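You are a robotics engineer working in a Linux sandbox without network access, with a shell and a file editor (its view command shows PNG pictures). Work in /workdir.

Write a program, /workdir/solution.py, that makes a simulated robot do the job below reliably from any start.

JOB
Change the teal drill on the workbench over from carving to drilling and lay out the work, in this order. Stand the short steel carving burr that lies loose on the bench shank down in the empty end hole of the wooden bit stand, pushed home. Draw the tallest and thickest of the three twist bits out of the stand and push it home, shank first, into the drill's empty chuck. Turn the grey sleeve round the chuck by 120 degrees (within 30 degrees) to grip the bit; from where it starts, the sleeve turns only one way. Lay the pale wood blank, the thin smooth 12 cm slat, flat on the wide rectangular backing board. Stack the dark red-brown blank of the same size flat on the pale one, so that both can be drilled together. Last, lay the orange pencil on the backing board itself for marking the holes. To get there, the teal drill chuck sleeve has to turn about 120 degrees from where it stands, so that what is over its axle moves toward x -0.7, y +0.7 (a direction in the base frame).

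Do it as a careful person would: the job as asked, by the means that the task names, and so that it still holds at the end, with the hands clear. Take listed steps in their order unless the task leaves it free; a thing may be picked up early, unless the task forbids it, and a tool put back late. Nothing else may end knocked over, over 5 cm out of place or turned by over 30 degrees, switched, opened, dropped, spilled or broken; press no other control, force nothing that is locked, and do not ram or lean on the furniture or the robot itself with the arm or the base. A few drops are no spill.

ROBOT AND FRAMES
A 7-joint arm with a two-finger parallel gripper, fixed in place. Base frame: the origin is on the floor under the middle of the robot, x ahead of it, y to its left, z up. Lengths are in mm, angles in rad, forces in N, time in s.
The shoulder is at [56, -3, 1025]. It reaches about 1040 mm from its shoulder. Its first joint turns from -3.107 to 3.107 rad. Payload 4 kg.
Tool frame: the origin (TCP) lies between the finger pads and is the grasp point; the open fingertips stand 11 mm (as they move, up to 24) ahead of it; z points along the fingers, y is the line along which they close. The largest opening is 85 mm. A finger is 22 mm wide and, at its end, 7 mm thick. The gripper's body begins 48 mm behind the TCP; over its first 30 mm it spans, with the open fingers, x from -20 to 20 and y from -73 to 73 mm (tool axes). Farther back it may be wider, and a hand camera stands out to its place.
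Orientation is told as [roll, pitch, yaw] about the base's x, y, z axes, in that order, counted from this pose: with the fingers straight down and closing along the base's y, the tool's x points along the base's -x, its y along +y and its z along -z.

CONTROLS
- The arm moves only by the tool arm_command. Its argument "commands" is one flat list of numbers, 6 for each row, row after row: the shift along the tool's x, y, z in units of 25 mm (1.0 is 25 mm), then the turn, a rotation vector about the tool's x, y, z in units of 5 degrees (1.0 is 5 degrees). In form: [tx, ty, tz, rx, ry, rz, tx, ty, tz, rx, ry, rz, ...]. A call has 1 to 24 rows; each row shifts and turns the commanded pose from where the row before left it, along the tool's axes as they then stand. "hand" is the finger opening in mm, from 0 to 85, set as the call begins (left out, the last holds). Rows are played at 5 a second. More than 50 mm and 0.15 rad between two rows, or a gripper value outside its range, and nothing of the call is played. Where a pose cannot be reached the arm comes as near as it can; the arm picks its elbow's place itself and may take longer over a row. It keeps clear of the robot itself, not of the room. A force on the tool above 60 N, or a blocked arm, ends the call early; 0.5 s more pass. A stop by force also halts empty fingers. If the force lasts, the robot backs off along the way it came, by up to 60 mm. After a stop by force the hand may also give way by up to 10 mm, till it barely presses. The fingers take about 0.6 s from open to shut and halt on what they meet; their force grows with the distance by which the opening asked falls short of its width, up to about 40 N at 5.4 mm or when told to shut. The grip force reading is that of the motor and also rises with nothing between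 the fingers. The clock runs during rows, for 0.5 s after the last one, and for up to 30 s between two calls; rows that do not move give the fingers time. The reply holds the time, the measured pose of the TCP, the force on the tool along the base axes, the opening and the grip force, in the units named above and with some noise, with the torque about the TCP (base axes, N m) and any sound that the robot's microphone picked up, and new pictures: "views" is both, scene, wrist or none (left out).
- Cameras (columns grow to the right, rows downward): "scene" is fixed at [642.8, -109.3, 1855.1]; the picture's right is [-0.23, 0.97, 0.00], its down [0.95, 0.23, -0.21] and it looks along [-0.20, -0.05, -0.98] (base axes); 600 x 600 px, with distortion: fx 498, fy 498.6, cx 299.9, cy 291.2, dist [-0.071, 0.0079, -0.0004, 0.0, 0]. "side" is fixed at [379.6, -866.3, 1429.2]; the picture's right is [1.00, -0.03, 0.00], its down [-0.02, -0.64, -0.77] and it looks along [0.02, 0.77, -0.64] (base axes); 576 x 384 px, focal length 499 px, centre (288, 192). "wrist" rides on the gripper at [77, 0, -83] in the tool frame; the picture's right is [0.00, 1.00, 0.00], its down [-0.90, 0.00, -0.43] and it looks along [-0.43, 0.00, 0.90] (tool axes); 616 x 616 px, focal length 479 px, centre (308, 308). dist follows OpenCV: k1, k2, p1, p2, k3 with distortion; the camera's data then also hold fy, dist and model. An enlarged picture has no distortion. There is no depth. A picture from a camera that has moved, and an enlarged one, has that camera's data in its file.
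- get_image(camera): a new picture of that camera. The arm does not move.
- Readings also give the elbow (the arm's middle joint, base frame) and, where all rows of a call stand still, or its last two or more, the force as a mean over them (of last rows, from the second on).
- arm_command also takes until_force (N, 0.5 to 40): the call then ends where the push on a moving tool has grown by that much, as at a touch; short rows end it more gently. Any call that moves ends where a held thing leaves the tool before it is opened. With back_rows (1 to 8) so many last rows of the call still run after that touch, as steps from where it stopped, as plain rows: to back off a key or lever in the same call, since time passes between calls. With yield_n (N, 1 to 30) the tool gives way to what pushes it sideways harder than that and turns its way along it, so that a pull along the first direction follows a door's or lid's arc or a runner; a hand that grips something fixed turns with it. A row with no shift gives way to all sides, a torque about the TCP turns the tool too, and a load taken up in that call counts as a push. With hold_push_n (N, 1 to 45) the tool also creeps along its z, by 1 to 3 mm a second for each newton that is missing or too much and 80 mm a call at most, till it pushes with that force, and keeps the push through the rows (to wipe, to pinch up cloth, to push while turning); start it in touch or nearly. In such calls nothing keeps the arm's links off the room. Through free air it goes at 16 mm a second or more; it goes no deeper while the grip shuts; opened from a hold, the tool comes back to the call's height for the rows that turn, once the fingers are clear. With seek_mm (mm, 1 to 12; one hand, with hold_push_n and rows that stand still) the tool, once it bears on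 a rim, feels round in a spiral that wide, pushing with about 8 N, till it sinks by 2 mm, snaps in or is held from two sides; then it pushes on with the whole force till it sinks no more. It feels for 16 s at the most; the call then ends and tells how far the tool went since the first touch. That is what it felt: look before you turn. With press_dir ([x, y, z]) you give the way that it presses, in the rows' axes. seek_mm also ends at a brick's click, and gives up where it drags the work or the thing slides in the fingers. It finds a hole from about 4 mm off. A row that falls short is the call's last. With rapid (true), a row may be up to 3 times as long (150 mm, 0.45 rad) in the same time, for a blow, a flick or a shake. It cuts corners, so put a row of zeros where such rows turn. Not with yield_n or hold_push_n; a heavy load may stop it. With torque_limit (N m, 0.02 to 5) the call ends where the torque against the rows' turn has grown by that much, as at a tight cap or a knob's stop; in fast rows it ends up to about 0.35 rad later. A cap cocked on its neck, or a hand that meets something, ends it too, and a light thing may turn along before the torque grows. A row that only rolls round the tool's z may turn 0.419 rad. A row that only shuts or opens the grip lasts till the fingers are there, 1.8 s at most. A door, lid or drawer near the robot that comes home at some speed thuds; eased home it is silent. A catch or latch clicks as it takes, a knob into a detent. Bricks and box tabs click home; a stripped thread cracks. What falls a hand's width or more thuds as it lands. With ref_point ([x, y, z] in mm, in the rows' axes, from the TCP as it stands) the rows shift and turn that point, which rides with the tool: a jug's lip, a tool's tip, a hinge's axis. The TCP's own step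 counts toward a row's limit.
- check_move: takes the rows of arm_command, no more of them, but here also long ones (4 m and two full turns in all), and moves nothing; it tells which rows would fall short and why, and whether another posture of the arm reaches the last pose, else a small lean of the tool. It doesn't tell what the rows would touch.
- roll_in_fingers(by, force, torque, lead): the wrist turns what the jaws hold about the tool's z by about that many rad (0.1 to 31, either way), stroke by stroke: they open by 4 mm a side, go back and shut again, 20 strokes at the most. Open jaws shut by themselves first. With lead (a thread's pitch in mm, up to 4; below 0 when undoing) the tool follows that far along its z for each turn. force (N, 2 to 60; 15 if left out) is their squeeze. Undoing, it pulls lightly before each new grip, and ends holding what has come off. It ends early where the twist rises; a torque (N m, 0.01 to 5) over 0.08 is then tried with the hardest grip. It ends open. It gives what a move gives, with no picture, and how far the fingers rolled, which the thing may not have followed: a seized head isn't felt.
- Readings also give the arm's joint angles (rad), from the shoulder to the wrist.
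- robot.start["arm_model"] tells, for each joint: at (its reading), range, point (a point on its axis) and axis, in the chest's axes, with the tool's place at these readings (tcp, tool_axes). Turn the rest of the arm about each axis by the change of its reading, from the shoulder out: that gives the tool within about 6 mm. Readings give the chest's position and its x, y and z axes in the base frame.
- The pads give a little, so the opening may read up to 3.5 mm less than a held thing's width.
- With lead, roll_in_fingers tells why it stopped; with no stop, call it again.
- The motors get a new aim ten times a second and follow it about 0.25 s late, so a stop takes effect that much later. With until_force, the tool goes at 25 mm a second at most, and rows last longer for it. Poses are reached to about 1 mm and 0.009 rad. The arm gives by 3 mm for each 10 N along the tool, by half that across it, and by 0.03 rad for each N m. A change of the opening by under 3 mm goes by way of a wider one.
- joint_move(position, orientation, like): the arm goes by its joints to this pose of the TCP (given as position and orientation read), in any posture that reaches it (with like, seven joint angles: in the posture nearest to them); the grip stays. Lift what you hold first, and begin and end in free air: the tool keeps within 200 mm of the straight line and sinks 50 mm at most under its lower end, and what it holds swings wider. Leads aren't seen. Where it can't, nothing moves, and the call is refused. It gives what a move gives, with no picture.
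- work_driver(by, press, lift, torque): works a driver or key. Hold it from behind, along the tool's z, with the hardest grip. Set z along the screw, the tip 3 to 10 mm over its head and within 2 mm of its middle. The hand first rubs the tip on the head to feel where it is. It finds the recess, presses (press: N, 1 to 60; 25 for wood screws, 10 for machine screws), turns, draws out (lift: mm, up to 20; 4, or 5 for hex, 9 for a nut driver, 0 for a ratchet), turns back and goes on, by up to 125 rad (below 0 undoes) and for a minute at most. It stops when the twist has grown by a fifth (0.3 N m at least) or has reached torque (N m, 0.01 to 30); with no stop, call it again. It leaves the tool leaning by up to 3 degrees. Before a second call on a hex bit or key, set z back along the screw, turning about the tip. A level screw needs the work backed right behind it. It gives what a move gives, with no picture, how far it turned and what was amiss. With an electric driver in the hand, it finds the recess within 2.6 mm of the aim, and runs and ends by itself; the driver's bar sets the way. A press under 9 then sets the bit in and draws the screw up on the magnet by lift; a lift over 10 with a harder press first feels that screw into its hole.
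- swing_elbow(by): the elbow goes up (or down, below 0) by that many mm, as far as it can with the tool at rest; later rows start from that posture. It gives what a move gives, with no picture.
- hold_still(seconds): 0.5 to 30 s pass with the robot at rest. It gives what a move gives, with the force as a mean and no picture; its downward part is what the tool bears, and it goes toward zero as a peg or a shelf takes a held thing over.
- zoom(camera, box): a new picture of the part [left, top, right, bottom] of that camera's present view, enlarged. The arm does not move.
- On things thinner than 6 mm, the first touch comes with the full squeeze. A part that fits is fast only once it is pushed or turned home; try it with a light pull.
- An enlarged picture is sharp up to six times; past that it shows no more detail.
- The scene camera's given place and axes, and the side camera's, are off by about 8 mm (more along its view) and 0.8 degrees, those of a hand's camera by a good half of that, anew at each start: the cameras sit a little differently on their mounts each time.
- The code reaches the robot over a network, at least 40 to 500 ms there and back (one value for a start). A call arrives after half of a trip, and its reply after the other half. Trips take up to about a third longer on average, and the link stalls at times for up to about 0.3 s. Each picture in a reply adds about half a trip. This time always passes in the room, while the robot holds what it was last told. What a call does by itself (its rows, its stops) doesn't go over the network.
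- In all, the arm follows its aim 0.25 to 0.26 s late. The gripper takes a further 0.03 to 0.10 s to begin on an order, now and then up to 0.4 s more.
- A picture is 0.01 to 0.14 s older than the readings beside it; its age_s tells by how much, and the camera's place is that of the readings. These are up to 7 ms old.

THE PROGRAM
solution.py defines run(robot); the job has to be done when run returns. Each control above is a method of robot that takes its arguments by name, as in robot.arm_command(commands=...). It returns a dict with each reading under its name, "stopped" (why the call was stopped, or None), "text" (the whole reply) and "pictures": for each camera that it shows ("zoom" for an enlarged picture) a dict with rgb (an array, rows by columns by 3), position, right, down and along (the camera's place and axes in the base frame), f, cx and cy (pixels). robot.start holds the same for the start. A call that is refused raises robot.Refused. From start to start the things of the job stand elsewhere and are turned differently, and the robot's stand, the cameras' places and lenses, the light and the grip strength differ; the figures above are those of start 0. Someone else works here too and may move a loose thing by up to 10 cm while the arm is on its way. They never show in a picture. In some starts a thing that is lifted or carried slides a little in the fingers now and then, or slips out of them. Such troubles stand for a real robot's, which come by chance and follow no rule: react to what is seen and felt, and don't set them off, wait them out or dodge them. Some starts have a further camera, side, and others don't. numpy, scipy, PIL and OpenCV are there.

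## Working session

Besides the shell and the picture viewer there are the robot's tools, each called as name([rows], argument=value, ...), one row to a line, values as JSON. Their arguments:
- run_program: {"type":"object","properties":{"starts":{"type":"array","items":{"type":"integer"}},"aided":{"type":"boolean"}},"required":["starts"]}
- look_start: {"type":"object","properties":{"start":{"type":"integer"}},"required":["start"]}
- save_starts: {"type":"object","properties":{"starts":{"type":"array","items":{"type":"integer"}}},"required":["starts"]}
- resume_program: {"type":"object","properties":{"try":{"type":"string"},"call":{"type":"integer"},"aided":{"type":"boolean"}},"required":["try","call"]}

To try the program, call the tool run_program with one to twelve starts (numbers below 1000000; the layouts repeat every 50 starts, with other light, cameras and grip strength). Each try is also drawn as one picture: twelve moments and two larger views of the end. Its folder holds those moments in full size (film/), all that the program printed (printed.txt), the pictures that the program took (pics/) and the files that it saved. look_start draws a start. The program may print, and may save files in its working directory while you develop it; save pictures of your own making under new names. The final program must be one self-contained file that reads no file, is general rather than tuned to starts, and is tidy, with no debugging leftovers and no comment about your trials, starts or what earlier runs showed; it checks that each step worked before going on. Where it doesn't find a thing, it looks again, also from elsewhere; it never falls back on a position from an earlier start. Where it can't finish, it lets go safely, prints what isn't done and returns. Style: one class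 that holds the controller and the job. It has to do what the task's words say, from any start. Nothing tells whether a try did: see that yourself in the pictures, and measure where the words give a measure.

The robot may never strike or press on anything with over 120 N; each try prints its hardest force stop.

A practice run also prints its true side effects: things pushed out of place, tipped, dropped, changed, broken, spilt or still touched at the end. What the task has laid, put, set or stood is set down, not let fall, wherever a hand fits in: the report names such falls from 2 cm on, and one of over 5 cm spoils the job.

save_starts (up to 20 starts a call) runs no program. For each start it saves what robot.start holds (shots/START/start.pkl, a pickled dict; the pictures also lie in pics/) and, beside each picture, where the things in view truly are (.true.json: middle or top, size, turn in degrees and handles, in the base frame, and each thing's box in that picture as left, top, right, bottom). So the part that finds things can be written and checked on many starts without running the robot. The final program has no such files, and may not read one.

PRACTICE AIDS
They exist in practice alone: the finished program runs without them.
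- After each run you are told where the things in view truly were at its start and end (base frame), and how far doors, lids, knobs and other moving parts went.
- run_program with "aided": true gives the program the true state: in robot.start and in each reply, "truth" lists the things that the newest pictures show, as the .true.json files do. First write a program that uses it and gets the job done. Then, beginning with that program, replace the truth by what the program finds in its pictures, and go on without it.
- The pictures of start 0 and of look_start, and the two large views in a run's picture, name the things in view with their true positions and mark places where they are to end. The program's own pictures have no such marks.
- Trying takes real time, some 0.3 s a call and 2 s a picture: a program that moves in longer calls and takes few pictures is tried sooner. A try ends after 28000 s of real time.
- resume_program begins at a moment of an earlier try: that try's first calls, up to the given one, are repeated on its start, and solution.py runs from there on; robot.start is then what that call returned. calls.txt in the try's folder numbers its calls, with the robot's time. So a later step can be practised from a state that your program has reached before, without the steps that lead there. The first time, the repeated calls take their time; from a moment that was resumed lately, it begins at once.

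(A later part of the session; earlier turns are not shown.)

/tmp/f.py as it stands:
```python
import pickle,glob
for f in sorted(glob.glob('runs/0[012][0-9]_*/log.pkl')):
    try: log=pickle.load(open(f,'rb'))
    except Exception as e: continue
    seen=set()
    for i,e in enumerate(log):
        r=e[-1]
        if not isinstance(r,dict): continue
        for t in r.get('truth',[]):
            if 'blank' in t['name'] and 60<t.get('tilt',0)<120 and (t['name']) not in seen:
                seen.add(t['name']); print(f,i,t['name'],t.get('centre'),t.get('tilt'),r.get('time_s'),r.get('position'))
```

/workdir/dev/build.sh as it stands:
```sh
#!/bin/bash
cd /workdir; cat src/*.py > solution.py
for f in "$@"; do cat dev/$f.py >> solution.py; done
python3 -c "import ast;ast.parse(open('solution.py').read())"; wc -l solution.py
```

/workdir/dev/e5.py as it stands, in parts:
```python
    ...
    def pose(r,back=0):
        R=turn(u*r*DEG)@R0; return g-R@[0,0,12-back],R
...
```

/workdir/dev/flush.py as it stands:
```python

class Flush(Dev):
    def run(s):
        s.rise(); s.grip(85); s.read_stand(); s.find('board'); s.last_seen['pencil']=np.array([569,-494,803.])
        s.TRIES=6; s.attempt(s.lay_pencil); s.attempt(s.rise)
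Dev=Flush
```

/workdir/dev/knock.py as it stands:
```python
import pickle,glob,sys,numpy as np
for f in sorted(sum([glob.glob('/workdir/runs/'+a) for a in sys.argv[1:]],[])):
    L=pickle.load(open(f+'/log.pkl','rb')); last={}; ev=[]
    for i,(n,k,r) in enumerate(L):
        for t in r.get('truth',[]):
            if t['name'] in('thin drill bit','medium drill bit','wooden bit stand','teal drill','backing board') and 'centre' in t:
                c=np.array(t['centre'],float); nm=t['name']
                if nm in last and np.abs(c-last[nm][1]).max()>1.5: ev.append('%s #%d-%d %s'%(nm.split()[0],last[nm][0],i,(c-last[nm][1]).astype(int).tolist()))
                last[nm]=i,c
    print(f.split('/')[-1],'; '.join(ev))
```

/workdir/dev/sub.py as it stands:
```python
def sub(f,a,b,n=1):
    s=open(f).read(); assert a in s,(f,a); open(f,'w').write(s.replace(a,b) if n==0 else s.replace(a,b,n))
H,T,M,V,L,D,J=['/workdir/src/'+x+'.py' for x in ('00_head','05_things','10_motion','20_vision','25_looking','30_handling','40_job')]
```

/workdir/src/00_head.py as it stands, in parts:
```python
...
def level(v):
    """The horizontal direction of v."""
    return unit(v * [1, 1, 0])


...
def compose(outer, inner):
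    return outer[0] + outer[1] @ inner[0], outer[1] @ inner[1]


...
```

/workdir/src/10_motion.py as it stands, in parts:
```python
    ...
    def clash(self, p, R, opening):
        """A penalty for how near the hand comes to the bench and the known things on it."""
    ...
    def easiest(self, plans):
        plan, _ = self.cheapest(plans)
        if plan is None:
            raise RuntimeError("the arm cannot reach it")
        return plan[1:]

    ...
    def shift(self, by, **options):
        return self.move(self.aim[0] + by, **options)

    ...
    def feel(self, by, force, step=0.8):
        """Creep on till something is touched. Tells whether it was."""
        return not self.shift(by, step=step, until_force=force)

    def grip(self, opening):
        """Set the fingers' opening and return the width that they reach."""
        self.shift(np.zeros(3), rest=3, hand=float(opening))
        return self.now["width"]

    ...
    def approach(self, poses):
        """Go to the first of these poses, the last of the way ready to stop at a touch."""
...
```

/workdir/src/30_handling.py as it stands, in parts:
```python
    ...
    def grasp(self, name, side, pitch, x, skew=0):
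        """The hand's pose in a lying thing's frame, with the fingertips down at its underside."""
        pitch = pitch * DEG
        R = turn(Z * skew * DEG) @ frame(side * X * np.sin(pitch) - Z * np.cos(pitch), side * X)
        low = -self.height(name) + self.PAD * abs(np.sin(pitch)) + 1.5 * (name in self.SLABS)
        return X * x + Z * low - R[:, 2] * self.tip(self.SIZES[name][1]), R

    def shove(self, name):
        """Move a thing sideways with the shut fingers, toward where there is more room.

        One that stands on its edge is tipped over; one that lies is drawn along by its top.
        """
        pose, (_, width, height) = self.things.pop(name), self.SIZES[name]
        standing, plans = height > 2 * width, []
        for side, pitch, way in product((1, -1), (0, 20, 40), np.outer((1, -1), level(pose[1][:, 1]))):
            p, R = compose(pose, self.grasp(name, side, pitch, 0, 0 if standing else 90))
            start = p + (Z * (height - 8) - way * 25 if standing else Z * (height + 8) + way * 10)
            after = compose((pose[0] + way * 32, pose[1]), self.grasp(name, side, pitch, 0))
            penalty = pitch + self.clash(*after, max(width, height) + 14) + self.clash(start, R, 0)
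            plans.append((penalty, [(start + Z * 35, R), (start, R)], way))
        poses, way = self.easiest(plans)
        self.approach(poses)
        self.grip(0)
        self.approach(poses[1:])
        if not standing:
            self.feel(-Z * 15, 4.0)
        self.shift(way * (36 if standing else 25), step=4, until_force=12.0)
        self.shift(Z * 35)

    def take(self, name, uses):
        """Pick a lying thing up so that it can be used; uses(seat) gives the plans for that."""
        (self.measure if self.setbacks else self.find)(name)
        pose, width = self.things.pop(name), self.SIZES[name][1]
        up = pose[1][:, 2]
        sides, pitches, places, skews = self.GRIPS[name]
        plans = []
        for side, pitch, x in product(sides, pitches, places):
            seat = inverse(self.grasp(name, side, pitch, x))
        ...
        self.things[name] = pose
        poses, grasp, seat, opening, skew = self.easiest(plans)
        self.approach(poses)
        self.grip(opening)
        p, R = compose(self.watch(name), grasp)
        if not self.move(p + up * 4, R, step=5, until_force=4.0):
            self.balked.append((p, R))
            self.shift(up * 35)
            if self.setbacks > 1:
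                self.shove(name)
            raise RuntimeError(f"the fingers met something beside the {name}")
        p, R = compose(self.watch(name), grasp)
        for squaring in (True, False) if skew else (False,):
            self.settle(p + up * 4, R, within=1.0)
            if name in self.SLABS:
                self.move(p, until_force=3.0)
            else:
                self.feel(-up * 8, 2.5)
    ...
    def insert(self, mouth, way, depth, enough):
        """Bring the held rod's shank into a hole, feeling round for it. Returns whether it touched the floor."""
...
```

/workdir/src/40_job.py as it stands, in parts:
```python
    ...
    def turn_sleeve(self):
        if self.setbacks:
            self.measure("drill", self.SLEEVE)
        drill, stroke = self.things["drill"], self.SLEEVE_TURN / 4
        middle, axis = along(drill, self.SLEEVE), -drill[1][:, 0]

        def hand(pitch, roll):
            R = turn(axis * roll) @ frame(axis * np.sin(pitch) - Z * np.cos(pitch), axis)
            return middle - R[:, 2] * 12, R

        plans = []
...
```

```bash
cd /workdir/runs/023_start6; grep -E '^(MEAS)|until_force.: (4|12)' diag.txt | cut -c1-190 | tail -22; ls pics | tail -5
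```

```text
MEASURED stand [ 0.2 -0.2 -0.1] (#29)
   #55 613.6 arm_c {'until_force': 4.0} [553.0, -492.3, 847.9] F[-0.3, -0.3, 1.0] T[-0.01, -0.01, 0.01] w21.2/0.0 stopped in row 8: the force on the tool changed by as much a 
MEASURED pencil [8.9 0.3 1.1] yaw -0.5 tilt 0 (#96)
   #102 728.0 arm_c {'until_force': 4.0} [560.1, -494.4, 846.0] F[-0.4, -0.4, 0.4] T[-0.02, 0.02, -0.01] w22.1/0.1 stopped in row 7: the force on the tool changed by as much a 
MEASURED pencil [8.9 0.4 1.4] yaw -0.5 tilt 0 (#140)
   #148 840.6 arm_c {'until_force': 4.0} [542.3, -492.8, 846.8] F[-0.2, -0.1, 0.9] T[0.0, -0.02, 0.0] w21.6/0.1 stopped in row 8: the force on the tool changed by as much a 
   #155 861.2 arm_c {'until_force': 4.0} [560.0, -483.0, 830.7] F[-1.0, 1.1, 0.5] T[-0.03, -0.03, -0.03] w0.1/28.1 stopped in row 18: the force on the tool changed by as much  
   #156 863.5 arm_c {'until_force': 12.0} [559.8, -457.5, 830.9] F[-0.4, 0.1, 0.3] T[-0.01, -0.02, 0.0] w0.1/28.7  
MEASURED pencil [-9.   0.1  1.3] yaw -0.5 tilt 0 (#196)
   #202 968.1 arm_c {'until_force': 4.0} [552.7, -492.0, 847.6] F[-0.6, 0.3, 0.5] T[0.02, -0.03, 0.03] w21.3/0.1 stopped in row 7: the force on the tool changed by as much a 
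   #209 990.8 arm_c {'until_force': 4.0} [559.0, -482.6, 830.7] F[0.4, -0.1, 1.0] T[0.01, 0.01, -0.01] w0.0/26.4 stopped in row 18: the force on the tool changed by as much  
   #210 993.0 arm_c {'until_force': 12.0} [559.1, -456.8, 830.4] F[-0.3, 0.4, 1.1] T[-0.02, 0.01, 0.0] w0.0/26.7  
MEASURED pencil [-9.3 -0.7  1.1] yaw -0.5 tilt 0 (#250)
   #256 1096.1 arm_c {'until_force': 4.0} [541.5, -491.2, 846.6] F[-0.7, 1.1, 0.8] T[0.01, -0.02, 0.0] w21.9/0.1 stopped in row 7: the force on the tool changed by as much a 
   #263 1116.9 arm_c {'until_force': 4.0} [558.8, -481.7, 830.6] F[0.3, -0.2, 0.4] T[0.0, 0.02, 0.01] w0.0/27.1 stopped in row 17: the force on the tool changed by as much  
   #264 1119.2 arm_c {'until_force': 12.0} [558.7, -456.6, 830.3] F[-0.2, -0.2, 0.5] T[0.01, -0.03, -0.02] w0.0/27.2  
MEASURED pencil [8.4 0.6 0.9] yaw 0.2 tilt 0 (#306)
   #312 1236.6 arm_c {'until_force': 4.0} [558.1, -490.2, 846.0] F[-0.2, 0.2, 1.2] T[0.02, 0.01, 0.0] w21.8/0.1 stopped in row 8: the force on the tool changed by as much a 
   #319 1259.6 arm_c {'until_force': 4.0} [558.1, -480.2, 830.8] F[-0.3, 0.5, 1.0] T[0.02, -0.01, -0.01] w0.0/26.4 stopped in row 16: the force on the tool changed by as much  
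   #320 1261.8 arm_c {'until_force': 12.0} [558.0, -455.5, 831.8] F[1.0, -0.2, 0.2] T[-0.01, -0.03, -0.01] w0.0/26.6  
603_wrist.png
604_zoom.json
604_zoom.png
609_wrist.json
609_wrist.png
```

```bash
cd /workdir/dev; cat > /tmp/p.py <<'EOF'
from sub import *
s=open(D).read()
a=s.index('    def shove('); b=s.index('    def take(')
s=s[:a]+'''    def shove(self, name):
        """Move a thing aside with the shut fingers, toward where there is more room.

        One that stands on its edge is tipped over. One that lies is drawn along by its top, and
        aslant, so that it slides and does not roll.
        """
        pose, (_, width, height) = self.things.pop(name), self.SIZES[name]
        standing, plans = height > 2 * width, []
        for side, pitch, way in product((1, -1), (0, 20, 40), np.outer((1, -1), level(pose[1][:, 1]))):
            p, R = compose(pose, self.grasp(name, side, pitch, 0, 0 if standing else 90))
            start = p + (Z * (height - 8) - way * 25 if standing else Z * (height + 8) + way * 9)
            for stroke in [way * 36] if standing else way * 22 + np.outer((45, -45), level(pose[1][:, 0])):
                after = compose((pose[0] + stroke, pose[1]), self.grasp(name, side, pitch, 0))
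                penalty = pitch + self.clash(*after, max(width, height) + 14) + self.clash(start, R, 0)
                plans.append((penalty, [(start + Z * 35, R), (start, R)], stroke))
        poses, stroke = self.easiest(plans)
        self.approach(poses)
        self.grip(0)
        self.approach(poses[1:])
        if standing:
            self.feel(stroke, 12.0, step=4)
        elif self.feel(-Z * 15, 3.0):
            self.shift(np.zeros(3), rest=5, hold_push_n=4.0)
            self.shift(stroke, step=3, hold_push_n=4.0)
        self.shift(Z * 35)

'''+s[b:]
open(D,'w').write(s)
EOF
python3 -c "import sys;sys.path.insert(0,'.');exec(open('/tmp/p.py').read())"; ./build.sh diag flush
```

```text
1305 solution.py
```

resume_program(try="021_start6", call=238, aided=true)

```text
start 6: the program ran to its end; ended at 1125 s after 278 calls; force stops 0; side effects: none; picture: runs/024_start6/film.png
truly, at the start (base frame, mm): carving burr middle [90.0, -354.0, 803.0], turned 28.0 degrees; fourth stand hole top [188.0, -430.0, 808.0], turned -90.0 degrees; thick drill bit middle [216.0, -430.0, 857.0], turned 180.0 degrees; teal drill chuck mouth top [54.0, -554.0, 835.0], turned 89.0 degrees; teal drill chuck sleeve middle [41.0, -554.0, 835.0], turned to 0.0 degrees (shut 0.0, open 240.0); pale wood blank middle [324.0, -264.0, 809.0], turned -73.0 degrees; backing board top [500.0, -560.0, 822.0], turned -90.0 degrees; dark wood blank middle [465.0, -303.0, 809.0], turned 97.0 degrees; orange pencil middle [795.0, -408.0, 803.0], turned -63.0 degrees; medium drill bit middle [244.0, -430.0, 852.0], turned -180.0 degrees; thin drill bit middle [272.0, -430.0, 847.0], turned 180.0 degrees; wooden bit stand middle [230.0, -430.0, 817.0],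 turned 180.0 degrees
truly, at the end (base frame, mm): carving burr middle [90.0, -354.0, 803.0], turned 28.0 degrees; fourth stand hole top [188.0, -430.0, 808.0], turned -90.0 degrees; thick drill bit middle [216.0, -430.0, 857.0], turned 180.0 degrees; teal drill chuck mouth top [54.0, -554.0, 835.0], turned 89.0 degrees; teal drill chuck sleeve middle [41.0, -554.0, 835.0], turned to 0.0 degrees (shut 0.0, open 240.0); pale wood blank middle [392.0, -563.0, 831.0], turned 178.0 degrees; backing board top [499.0, -567.0, 822.0], turned -92.0 degrees; dark wood blank middle [465.0, -303.0, 809.0], turned 97.0 degrees; orange pencil middle [430.0, -565.0, 843.0], turned 0.0 degrees; backing board middle [499.0, -567.0, 811.0], turned 178.0 degrees; thin drill bit middle [272.0, -430.0, 847.0], turned 180.0 degrees; medium drill bit middle [244.0, -430.0, 852.0], turned -180.0 degrees; wood paring middle [260.0, -670.0, 802.0], turned -60.0 degrees; wooden bit stand middle [230.0, -430.0, 817.0], turned 180.0 degrees; wood paring middle [610.0, -665.0, 802.0], turned 10.0 degrees; paint brush middle [370.0, -830.0, 808.0], turned -180.0 degrees
truly, parts that move: teal drill chuck sleeve turns from 0 (shut) to 240 (open) degrees: 0 at the start, 0 to 0 on the way, 0 at the end; teal drill chuck turns from 0 (shut) to 360 (open) degrees: 0 at the start, 0 to 0 on the way, 0 at the end; middle bench drawer slides from 0 (shut) to 360 (open) mm: 0 at the start, 0 to 0 on the way, 0 at the end; teal drill direction switch slides from 0 (shut) to 6 (open) mm: -0 at the start, -0 to -0 on the way, -0 at the end; teal drill trigger slides from 0 (shut) to 9 (open) mm: -0 at the start, -0 to -0 on the way, -0 at the end; teal drill lock button slides from 0 (shut) to 4 (open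) mm: -0 at the start, -0 to -0 on the way, -0 at the end; left bench drawer slides from 0 (shut) to 360 (open) mm: 0 at the start, 0 to 0 on the way, 0 at the end; vice jaw slides from -30 (shut) to 15 (open) mm: 0 at the start, 0 to 0 on the way, 0 at the end
lay_pencil: the fingers met something beside the pencil
lay_pencil: the fingers met something beside the pencil
lay_pencil: the fingers met something beside the pencil
lay_pencil: the fingers met something beside the pencil
calls 277 cpu 44
```

```bash
cd /workdir/runs/024_start6; n=$(grep -n 'STEP lay_pencil 2' diag.txt | cut -d: -f1); sed -n "${n},\$p" diag.txt | grep -E '^(MEAS|SETB|FOUND|WATCH)|until_force.: (4|12|3)|hold_push|hand.: 0' | cut -c1-190; python3 ../../dev/knock.py '024*'
```

```text
FOUND board [ 500.1 -561.6  822.8] [ 0.1  0.4 11.8] yaw -0.2 tilt 0 (#106)
FOUND pencil [ 559.2 -493.4  804.1] [8.8 0.4 1. ] yaw -0.4 tilt 0 (#111)
MEASURED pencil [8.9 0.6 0.8] yaw -0.6 tilt 0 (#141)
WATCH pencil [8.5 0.3 0.8] yaw -0.6 tilt 0 (#146)
   #147 819.3 arm_c {'until_force': 4.0} [561.1, -494.4, 846.1] F[-0.8, 1.0, 0.0] T[0.02, -0.03, 0.0] w21.5/0.0 stopped in row 8: the force on the tool changed by as much a 
   #152 835.5 arm_c {'hand': 0.0} [559.6, -484.3, 875.4] F[0.1, -0.06, -0.04] T[-0.01, -0.03, 0.01] w0.0/28.2  
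   #154 841.7 arm_c {'until_force': 3.0} [559.5, -484.1, 830.9] F[0.0, 0.6, 1.0] T[-0.01, 0.01, 0.01] w0.0/27.9 stopped in row 15: the force on the tool changed by as much  
   #155 843.8 arm_c {'hold_push_n': 4.0} [559.6, -484.1, 830.8] F[-1.26, 1.33, 3.37] T[0.01, 0.05, -0.02] w0.0/25.0  
   #156 848.1 arm_c {'hold_push_n': 4.0} [515.7, -461.3, 827.2] F[-1.0, -0.7, -0.1] T[-0.01, -0.02, 0.04] w0.0/28.4  
SETBACK lay_pencil the fingers met something beside the pencil
FOUND board [ 499.6 -561.7  822.8] [-0.4  0.3 11.8] yaw -0.3 tilt 0 (#163)
FOUND pencil [ 524.1 -477.7  804.4] [-8.9  0.2  1.4] yaw -0.3 tilt 120 (#168)
MEASURED pencil [-9.  -0.1  1. ] yaw -0.1 tilt 120 (#195)
WATCH pencil [-8.9  0.2  1. ] yaw -0.3 tilt 120 (#202)
   #203 961.5 arm_c {'until_force': 4.0} [481.4, -478.0, 841.3] F[0.2, 0.7, 0.5] T[-0.02, 0.0, 0.01] w21.6/0.1 stopped in row 9: the force on the tool changed by as much a 
   #208 977.0 arm_c {'hand': 0.0} [523.5, -468.4, 873.6] F[0.0, -0.09, 0.08] T[0.01, 0.01, 0.0] w0.0/28.4  
   #210 983.1 arm_c {'until_force': 3.0} [523.9, -468.9, 830.8] F[-0.7, -0.3, 0.2] T[0.0, -0.02, 0.02] w0.0/24.5 stopped in row 14: the force on the tool changed by as much  
   #211 985.2 arm_c {'hold_push_n': 4.0} [524.0, -469.0, 830.8] F[-1.23, 1.3, 3.75] T[0.01, 0.02, -0.03] w0.0/25.2  
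   #212 989.5 arm_c {'hold_push_n': 4.0} [567.2, -448.5, 823.8] F[-2.0, -0.5, 5.0] T[-0.01, 0.05, 0.02] w0.0/28.2  
SETBACK lay_pencil the fingers met something beside the pencil
FOUND board [ 499.8 -562.5  822.8] [-0.2 -0.5 11.8] yaw -0.3 tilt 0 (#219)
FOUND pencil [ 533.3 -474.   804.3] [-8.7 -0.2  1.3] yaw 0.0 tilt 60 (#224)
MEASURED pencil [-8.8 -0.1  1.2] yaw 0.2 tilt 60 (#250)
WATCH pencil [-9.   0.3  1.2] yaw -0.1 tilt 60 (#254)
   #255 1083.9 arm_c {'until_force': 4.0} [522.3, -467.4, 830.8] F[0.9, 0.0, 0.5] T[0.01, -0.02, 0.02] w27.1/0.1  
WATCH pencil [-9.1  0.7  1.2] yaw 0.1 tilt 60 (#256)
   #259 1090.4 arm_c {'hand': 0.0} [522.7, -468.6, 832.6] F[-0.76, 0.64, 5.25] T[0.02, -0.01, 0.0] w0.0/25.0  
   #263 1098.8 arm_c {'hand': 0.0} [523.6, -466.4, 827.8] F[0.09, 1.35, 2.0] T[0.04, 0.02, 0.18] w8.0/34.6  
   #270 1114.9 arm_c {'until_force': 3.0} [400.9, -562.3, 867.6] F[0.5, 0.1, 0.8] T[0.0, -0.04, 0.03] w7.0/34.8 stopped in row 5: the force on the tool changed by as much a 
FOUND pencil [ 417.9 -564.9  826.3] [ 12.1  -0.1 -16.7] yaw -0.2 tilt 120 (#276)
024_start6 backing #263-264 [-1, -4, 0]
```

```bash
cd /workdir/dev; cat > /tmp/p.py <<'EOF'
from sub import *
s=open(D).read()
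a=s.index('        pose, (_, width, height) = self.things.pop(name)'); b=s.index('        poses, stroke = self.easiest(plans)')
s=s[:a]+'''        pose, (_, width, height) = self.things.pop(name), self.SIZES[name]
        standing, plans = height > 2 * width, []
        lengthwise, sideways = level(pose[1].T[:2])
        # Where the fingers begin, sideways and up, and their stroke, sideways and lengthwise.
        ways = [(-25, height - 8, 36, 0)] if standing else list(product((0, 9), [height + 8], [30], (60, -60)))
        for side, pitch, way, (aside, up, across, ahead) in product((1, -1), (0, 20, 40), (sideways, -sideways), ways):
            p, R = compose(pose, self.grasp(name, side, pitch, 0, 0 if standing else 90))
            start, stroke = p + way * aside + Z * up, way * across + lengthwise * ahead
            after = compose((pose[0] + stroke, pose[1]), self.grasp(name, side, pitch, 0))
            clash = self.clash(start - Z * 8, R, 0) + self.clash(*after, max(width, height) + 14)
            plans.append((pitch + abs(aside) / 3 + clash, [(start + Z * 35, R), (start, R)], stroke))
'''+s[b:]
open(D,'w').write(s)
EOF
python3 -c "import sys;sys.path.insert(0,'.');exec(open('/tmp/p.py').read())"; sed -i "s/s.find('board');/s.find('board'); s.last_seen['pale blank']=np.array([392,-561,831.]); s.find('pale blank');/" flush.py; ./build.sh diag flush
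```

```text
1307 solution.py
```

resume_program(try="021_start6", call=238, aided=true)

```text
start 6: the program ran to its end; ended at 1270 s after 324 calls; force stops 0; side effects: none; picture: runs/025_start6/film.png
truly, at the start (base frame, mm): carving burr middle [90.0, -354.0, 803.0], turned 28.0 degrees; fourth stand hole top [188.0, -430.0, 808.0], turned -90.0 degrees; thick drill bit middle [216.0, -430.0, 857.0], turned 180.0 degrees; teal drill chuck mouth top [54.0, -554.0, 835.0], turned 89.0 degrees; teal drill chuck sleeve middle [41.0, -554.0, 835.0], turned to 0.0 degrees (shut 0.0, open 240.0); pale wood blank middle [324.0, -264.0, 809.0], turned -73.0 degrees; backing board top [500.0, -560.0, 822.0], turned -90.0 degrees; dark wood blank middle [465.0, -303.0, 809.0], turned 97.0 degrees; orange pencil middle [795.0, -408.0, 803.0], turned -63.0 degrees; medium drill bit middle [244.0, -430.0, 852.0], turned -180.0 degrees; thin drill bit middle [272.0, -430.0, 847.0], turned 180.0 degrees; wooden bit stand middle [230.0, -430.0, 817.0], turned 180.0 degrees
truly, at the end (base frame, mm): carving burr middle [90.0, -354.0, 803.0], turned 28.0 degrees; fourth stand hole top [188.0, -430.0, 808.0], turned -90.0 degrees; thick drill bit middle [216.0, -430.0, 857.0], turned 180.0 degrees; teal drill chuck mouth top [54.0, -554.0, 835.0], turned 89.0 degrees; teal drill chuck sleeve middle [41.0, -554.0, 835.0], turned to 0.0 degrees (shut 0.0, open 240.0); pale wood blank middle [392.0, -561.0, 831.0], turned 180.0 degrees; backing board top [500.0, -562.0, 822.0], turned -90.0 degrees; dark wood blank middle [465.0, -303.0, 809.0], turned 97.0 degrees; orange pencil middle [601.0, -454.0, 803.0], turned 0.0 degrees; backing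 board middle [500.0, -562.0, 811.0], turned 180.0 degrees; wood paring middle [610.0, -665.0, 802.0], turned 10.0 degrees; thin drill bit middle [272.0, -430.0, 847.0], turned 180.0 degrees; wood paring middle [830.0, -510.0, 802.0], turned -30.0 degrees; medium drill bit middle [244.0, -430.0, 852.0], turned -180.0 degrees; left bench drawer middle [690.0, -432.0, 656.0], slid to 0.0 (shut 0.0, open 360.0); sanding block middle [690.0, -730.0, 815.0], turned 180.0 degrees
truly, parts that move: teal drill chuck sleeve turns from 0 (shut) to 240 (open) degrees: 0 at the start, 0 to 0 on the way, 0 at the end; teal drill chuck turns from 0 (shut) to 360 (open) degrees: 0 at the start, 0 to 0 on the way, 0 at the end; middle bench drawer slides from 0 (shut) to 360 (open) mm: 0 at the start, 0 to 0 on the way, 0 at the end; teal drill direction switch slides from 0 (shut) to 6 (open) mm: -0 at the start, -0 to -0 on the way, -0 at the end; teal drill trigger slides from 0 (shut) to 9 (open) mm: -0 at the start, -0 to -0 on the way, -0 at the end; teal drill lock button slides from 0 (shut) to 4 (open) mm: -0 at the start, -0 to -0 on the way, -0 at the end; left bench drawer slides from 0 (shut) to 360 (open) mm: 0 at the start, 0 to 0 on the way, 0 at the end; vice jaw slides from -30 (shut) to 15 (open) mm: 0 at the start, 0 to 0 on the way, 0 at the end
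lay_pencil: the fingers met something beside the pencil
lay_pencil: the fingers met something beside the pencil
lay_pencil: the fingers met something beside the pencil
lay_pencil: the fingers met something beside the pencil
lay_pencil: the fingers met something beside the pencil
lay_pencil: the fingers met something beside the pencil
calls 323 cpu 45
```

```bash
cd /workdir/runs/025_start6; n=$(grep -n 'STEP lay_pencil 2' diag.txt | cut -d: -f1); sed -n "${n},\$p" diag.txt | grep -E '^(MEAS|SETB|FOUND pen)|until_force.: (4|12|3)|hold_push' | cut -c1-170
```

```text
FOUND pencil [ 558.7 -493.2  804.3] [9.3 0.3 1.2] yaw -0.6 tilt 0 (#116)
MEASURED pencil [8.8 0.4 1.1] yaw -0.5 tilt 0 (#146)
   #152 832.0 arm_c {'until_force': 4.0} [554.0, -493.2, 848.0] F[0.2, -0.8, -0.1] T[-0.01, -0.01, 0.01] w21.6/0.2 stopped in row 8: the force on the tool changed by as m
   #159 855.7 arm_c {'until_force': 3.0} [558.4, -483.9, 830.7] F[-0.1, -1.0, 1.3] T[0.01, -0.02, 0.01] w0.0/28.3 stopped in row 16: the force on the tool changed by as m
   #160 857.8 arm_c {'hold_push_n': 4.0} [558.4, -483.9, 830.6] F[-1.25, 0.9, 3.34] T[0.01, 0.05, 0.03] w0.0/25.0  
   #161 863.3 arm_c {'hold_push_n': 4.0} [500.2, -454.3, 824.0] F[1.5, -0.5, 4.5] T[0.04, -0.02, -0.05] w0.0/27.8  
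SETBACK lay_pencil the fingers met something beside the pencil
FOUND pencil [ 540.4 -485.7  804.5] [-8.6 -0.7  1.5] yaw -0.2 tilt 60 (#173)
MEASURED pencil [-8.6 -0.8  1.2] yaw -0.2 tilt 60 (#199)
   #205 969.4 arm_c {'until_force': 4.0} [524.1, -486.0, 846.7] F[-0.3, -0.5, 1.1] T[-0.03, -0.03, -0.01] w21.4/0.0 stopped in row 8: the force on the tool changed by as 
   #212 991.0 arm_c {'until_force': 3.0} [541.0, -476.2, 830.6] F[-1.1, -0.1, 1.2] T[0.0, 0.02, -0.02] w0.1/28.2 stopped in row 15: the force on the tool changed by as mu
   #213 993.1 arm_c {'hold_push_n': 4.0} [541.4, -477.3, 830.7] F[-0.21, 1.19, 3.73] T[0.02, 0.02, -0.04] w0.1/24.4  
   #214 998.7 arm_c {'hold_push_n': 4.0} [482.7, -447.7, 823.9] F[2.2, -0.8, 4.6] T[-0.01, -0.05, -0.03] w0.1/28.5  
SETBACK lay_pencil the fingers met something beside the pencil
FOUND pencil [ 529.5 -483.6  804.6] [-9.5 -0.6  1.6] yaw 0.3 tilt 120 (#226)
MEASURED pencil [-9.4 -0.8  1. ] yaw 0.4 tilt 120 (#252)
   #257 1096.0 arm_c {'until_force': 4.0} [488.8, -483.1, 841.8] F[0.5, 2.3, 0.5] T[0.02, -0.01, 0.01] w13.5/0.1 stopped in row 9: the force on the tool changed by as muc
   #264 1118.5 arm_c {'until_force': 3.0} [529.4, -474.5, 830.8] F[-0.6, 0.8, 0.8] T[-0.02, 0.03, -0.01] w0.0/27.2 stopped in row 15: the force on the tool changed by as 
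   #265 1120.7 arm_c {'hold_push_n': 4.0} [529.5, -474.6, 830.8] F[-1.09, 1.07, 3.5] T[0.02, 0.02, -0.03] w0.0/25.2  
   #266 1126.1 arm_c {'hold_push_n': 4.0} [589.5, -444.4, 823.8] F[-2.0, -0.1, 3.9] T[-0.04, 0.02, 0.03] w0.0/27.6  
SETBACK lay_pencil the fingers met something beside the pencil
FOUND pencil [ 542.  -479.2  804.7] [-9.  -0.2  1.7] yaw 0.1 tilt 180 (#278)
MEASURED pencil [-8.7 -0.1  0.9] yaw 0.1 tilt 180 (#304)
   #310 1234.1 arm_c {'until_force': 4.0} [530.0, -476.8, 840.9] F[-0.4, -0.3, 1.0] T[0.0, 0.0, -0.02] w20.4/0.0 stopped in row 9: the force on the tool changed by as muc
   #317 1256.9 arm_c {'until_force': 3.0} [542.9, -479.0, 830.7] F[-0.3, 0.6, 0.1] T[-0.02, 0.0, 0.0] w0.0/25.3 stopped in row 15: the force on the tool changed by as muc
   #318 1259.0 arm_c {'hold_push_n': 4.0} [543.0, -479.0, 830.6] F[-1.07, 0.88, 3.74] T[0.02, 0.02, 0.0] w0.0/25.5  
   #319 1264.5 arm_c {'hold_push_n': 4.0} [603.1, -448.8, 830.6] F[-2.3, -0.4, 4.2] T[-0.03, 0.02, -0.05] w0.0/25.2  
SETBACK lay_pencil the fingers met something beside the pencil
```

```bash
cd /workdir/dev; cat > /tmp/p.py <<'EOF'
from sub import *
sub(D,'''        ways = [(-25, height - 8, 36, 0)] if standing else list(product((0, 9), [height + 8], [30], (60, -60)))
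        for side, pitch, way, (aside, up, across, ahead) in product((1, -1), (0, 20, 40), (sideways, -sideways), ways):
''','''        ways = [(-25, height - 8, 36, 0)] if standing else product((0, 3, 6, 9), [height + 8], [30], (60, -60))
        for side, pitch, way, (aside, up, across, ahead) in product((1, -1), (0, 30), (sideways, -sideways), ways):
''')
sub(D,'pitch + abs(aside) / 3 + clash','pitch + abs(aside) + clash')
sub(D,'''            if self.setbacks > 1:
                self.shove''','''            if self.setbacks:
                self.shove''')
EOF
python3 -c "import sys;sys.path.insert(0,'.');exec(open('/tmp/p.py').read())"; ./build.sh diag
```

```text
1301 solution.py
```

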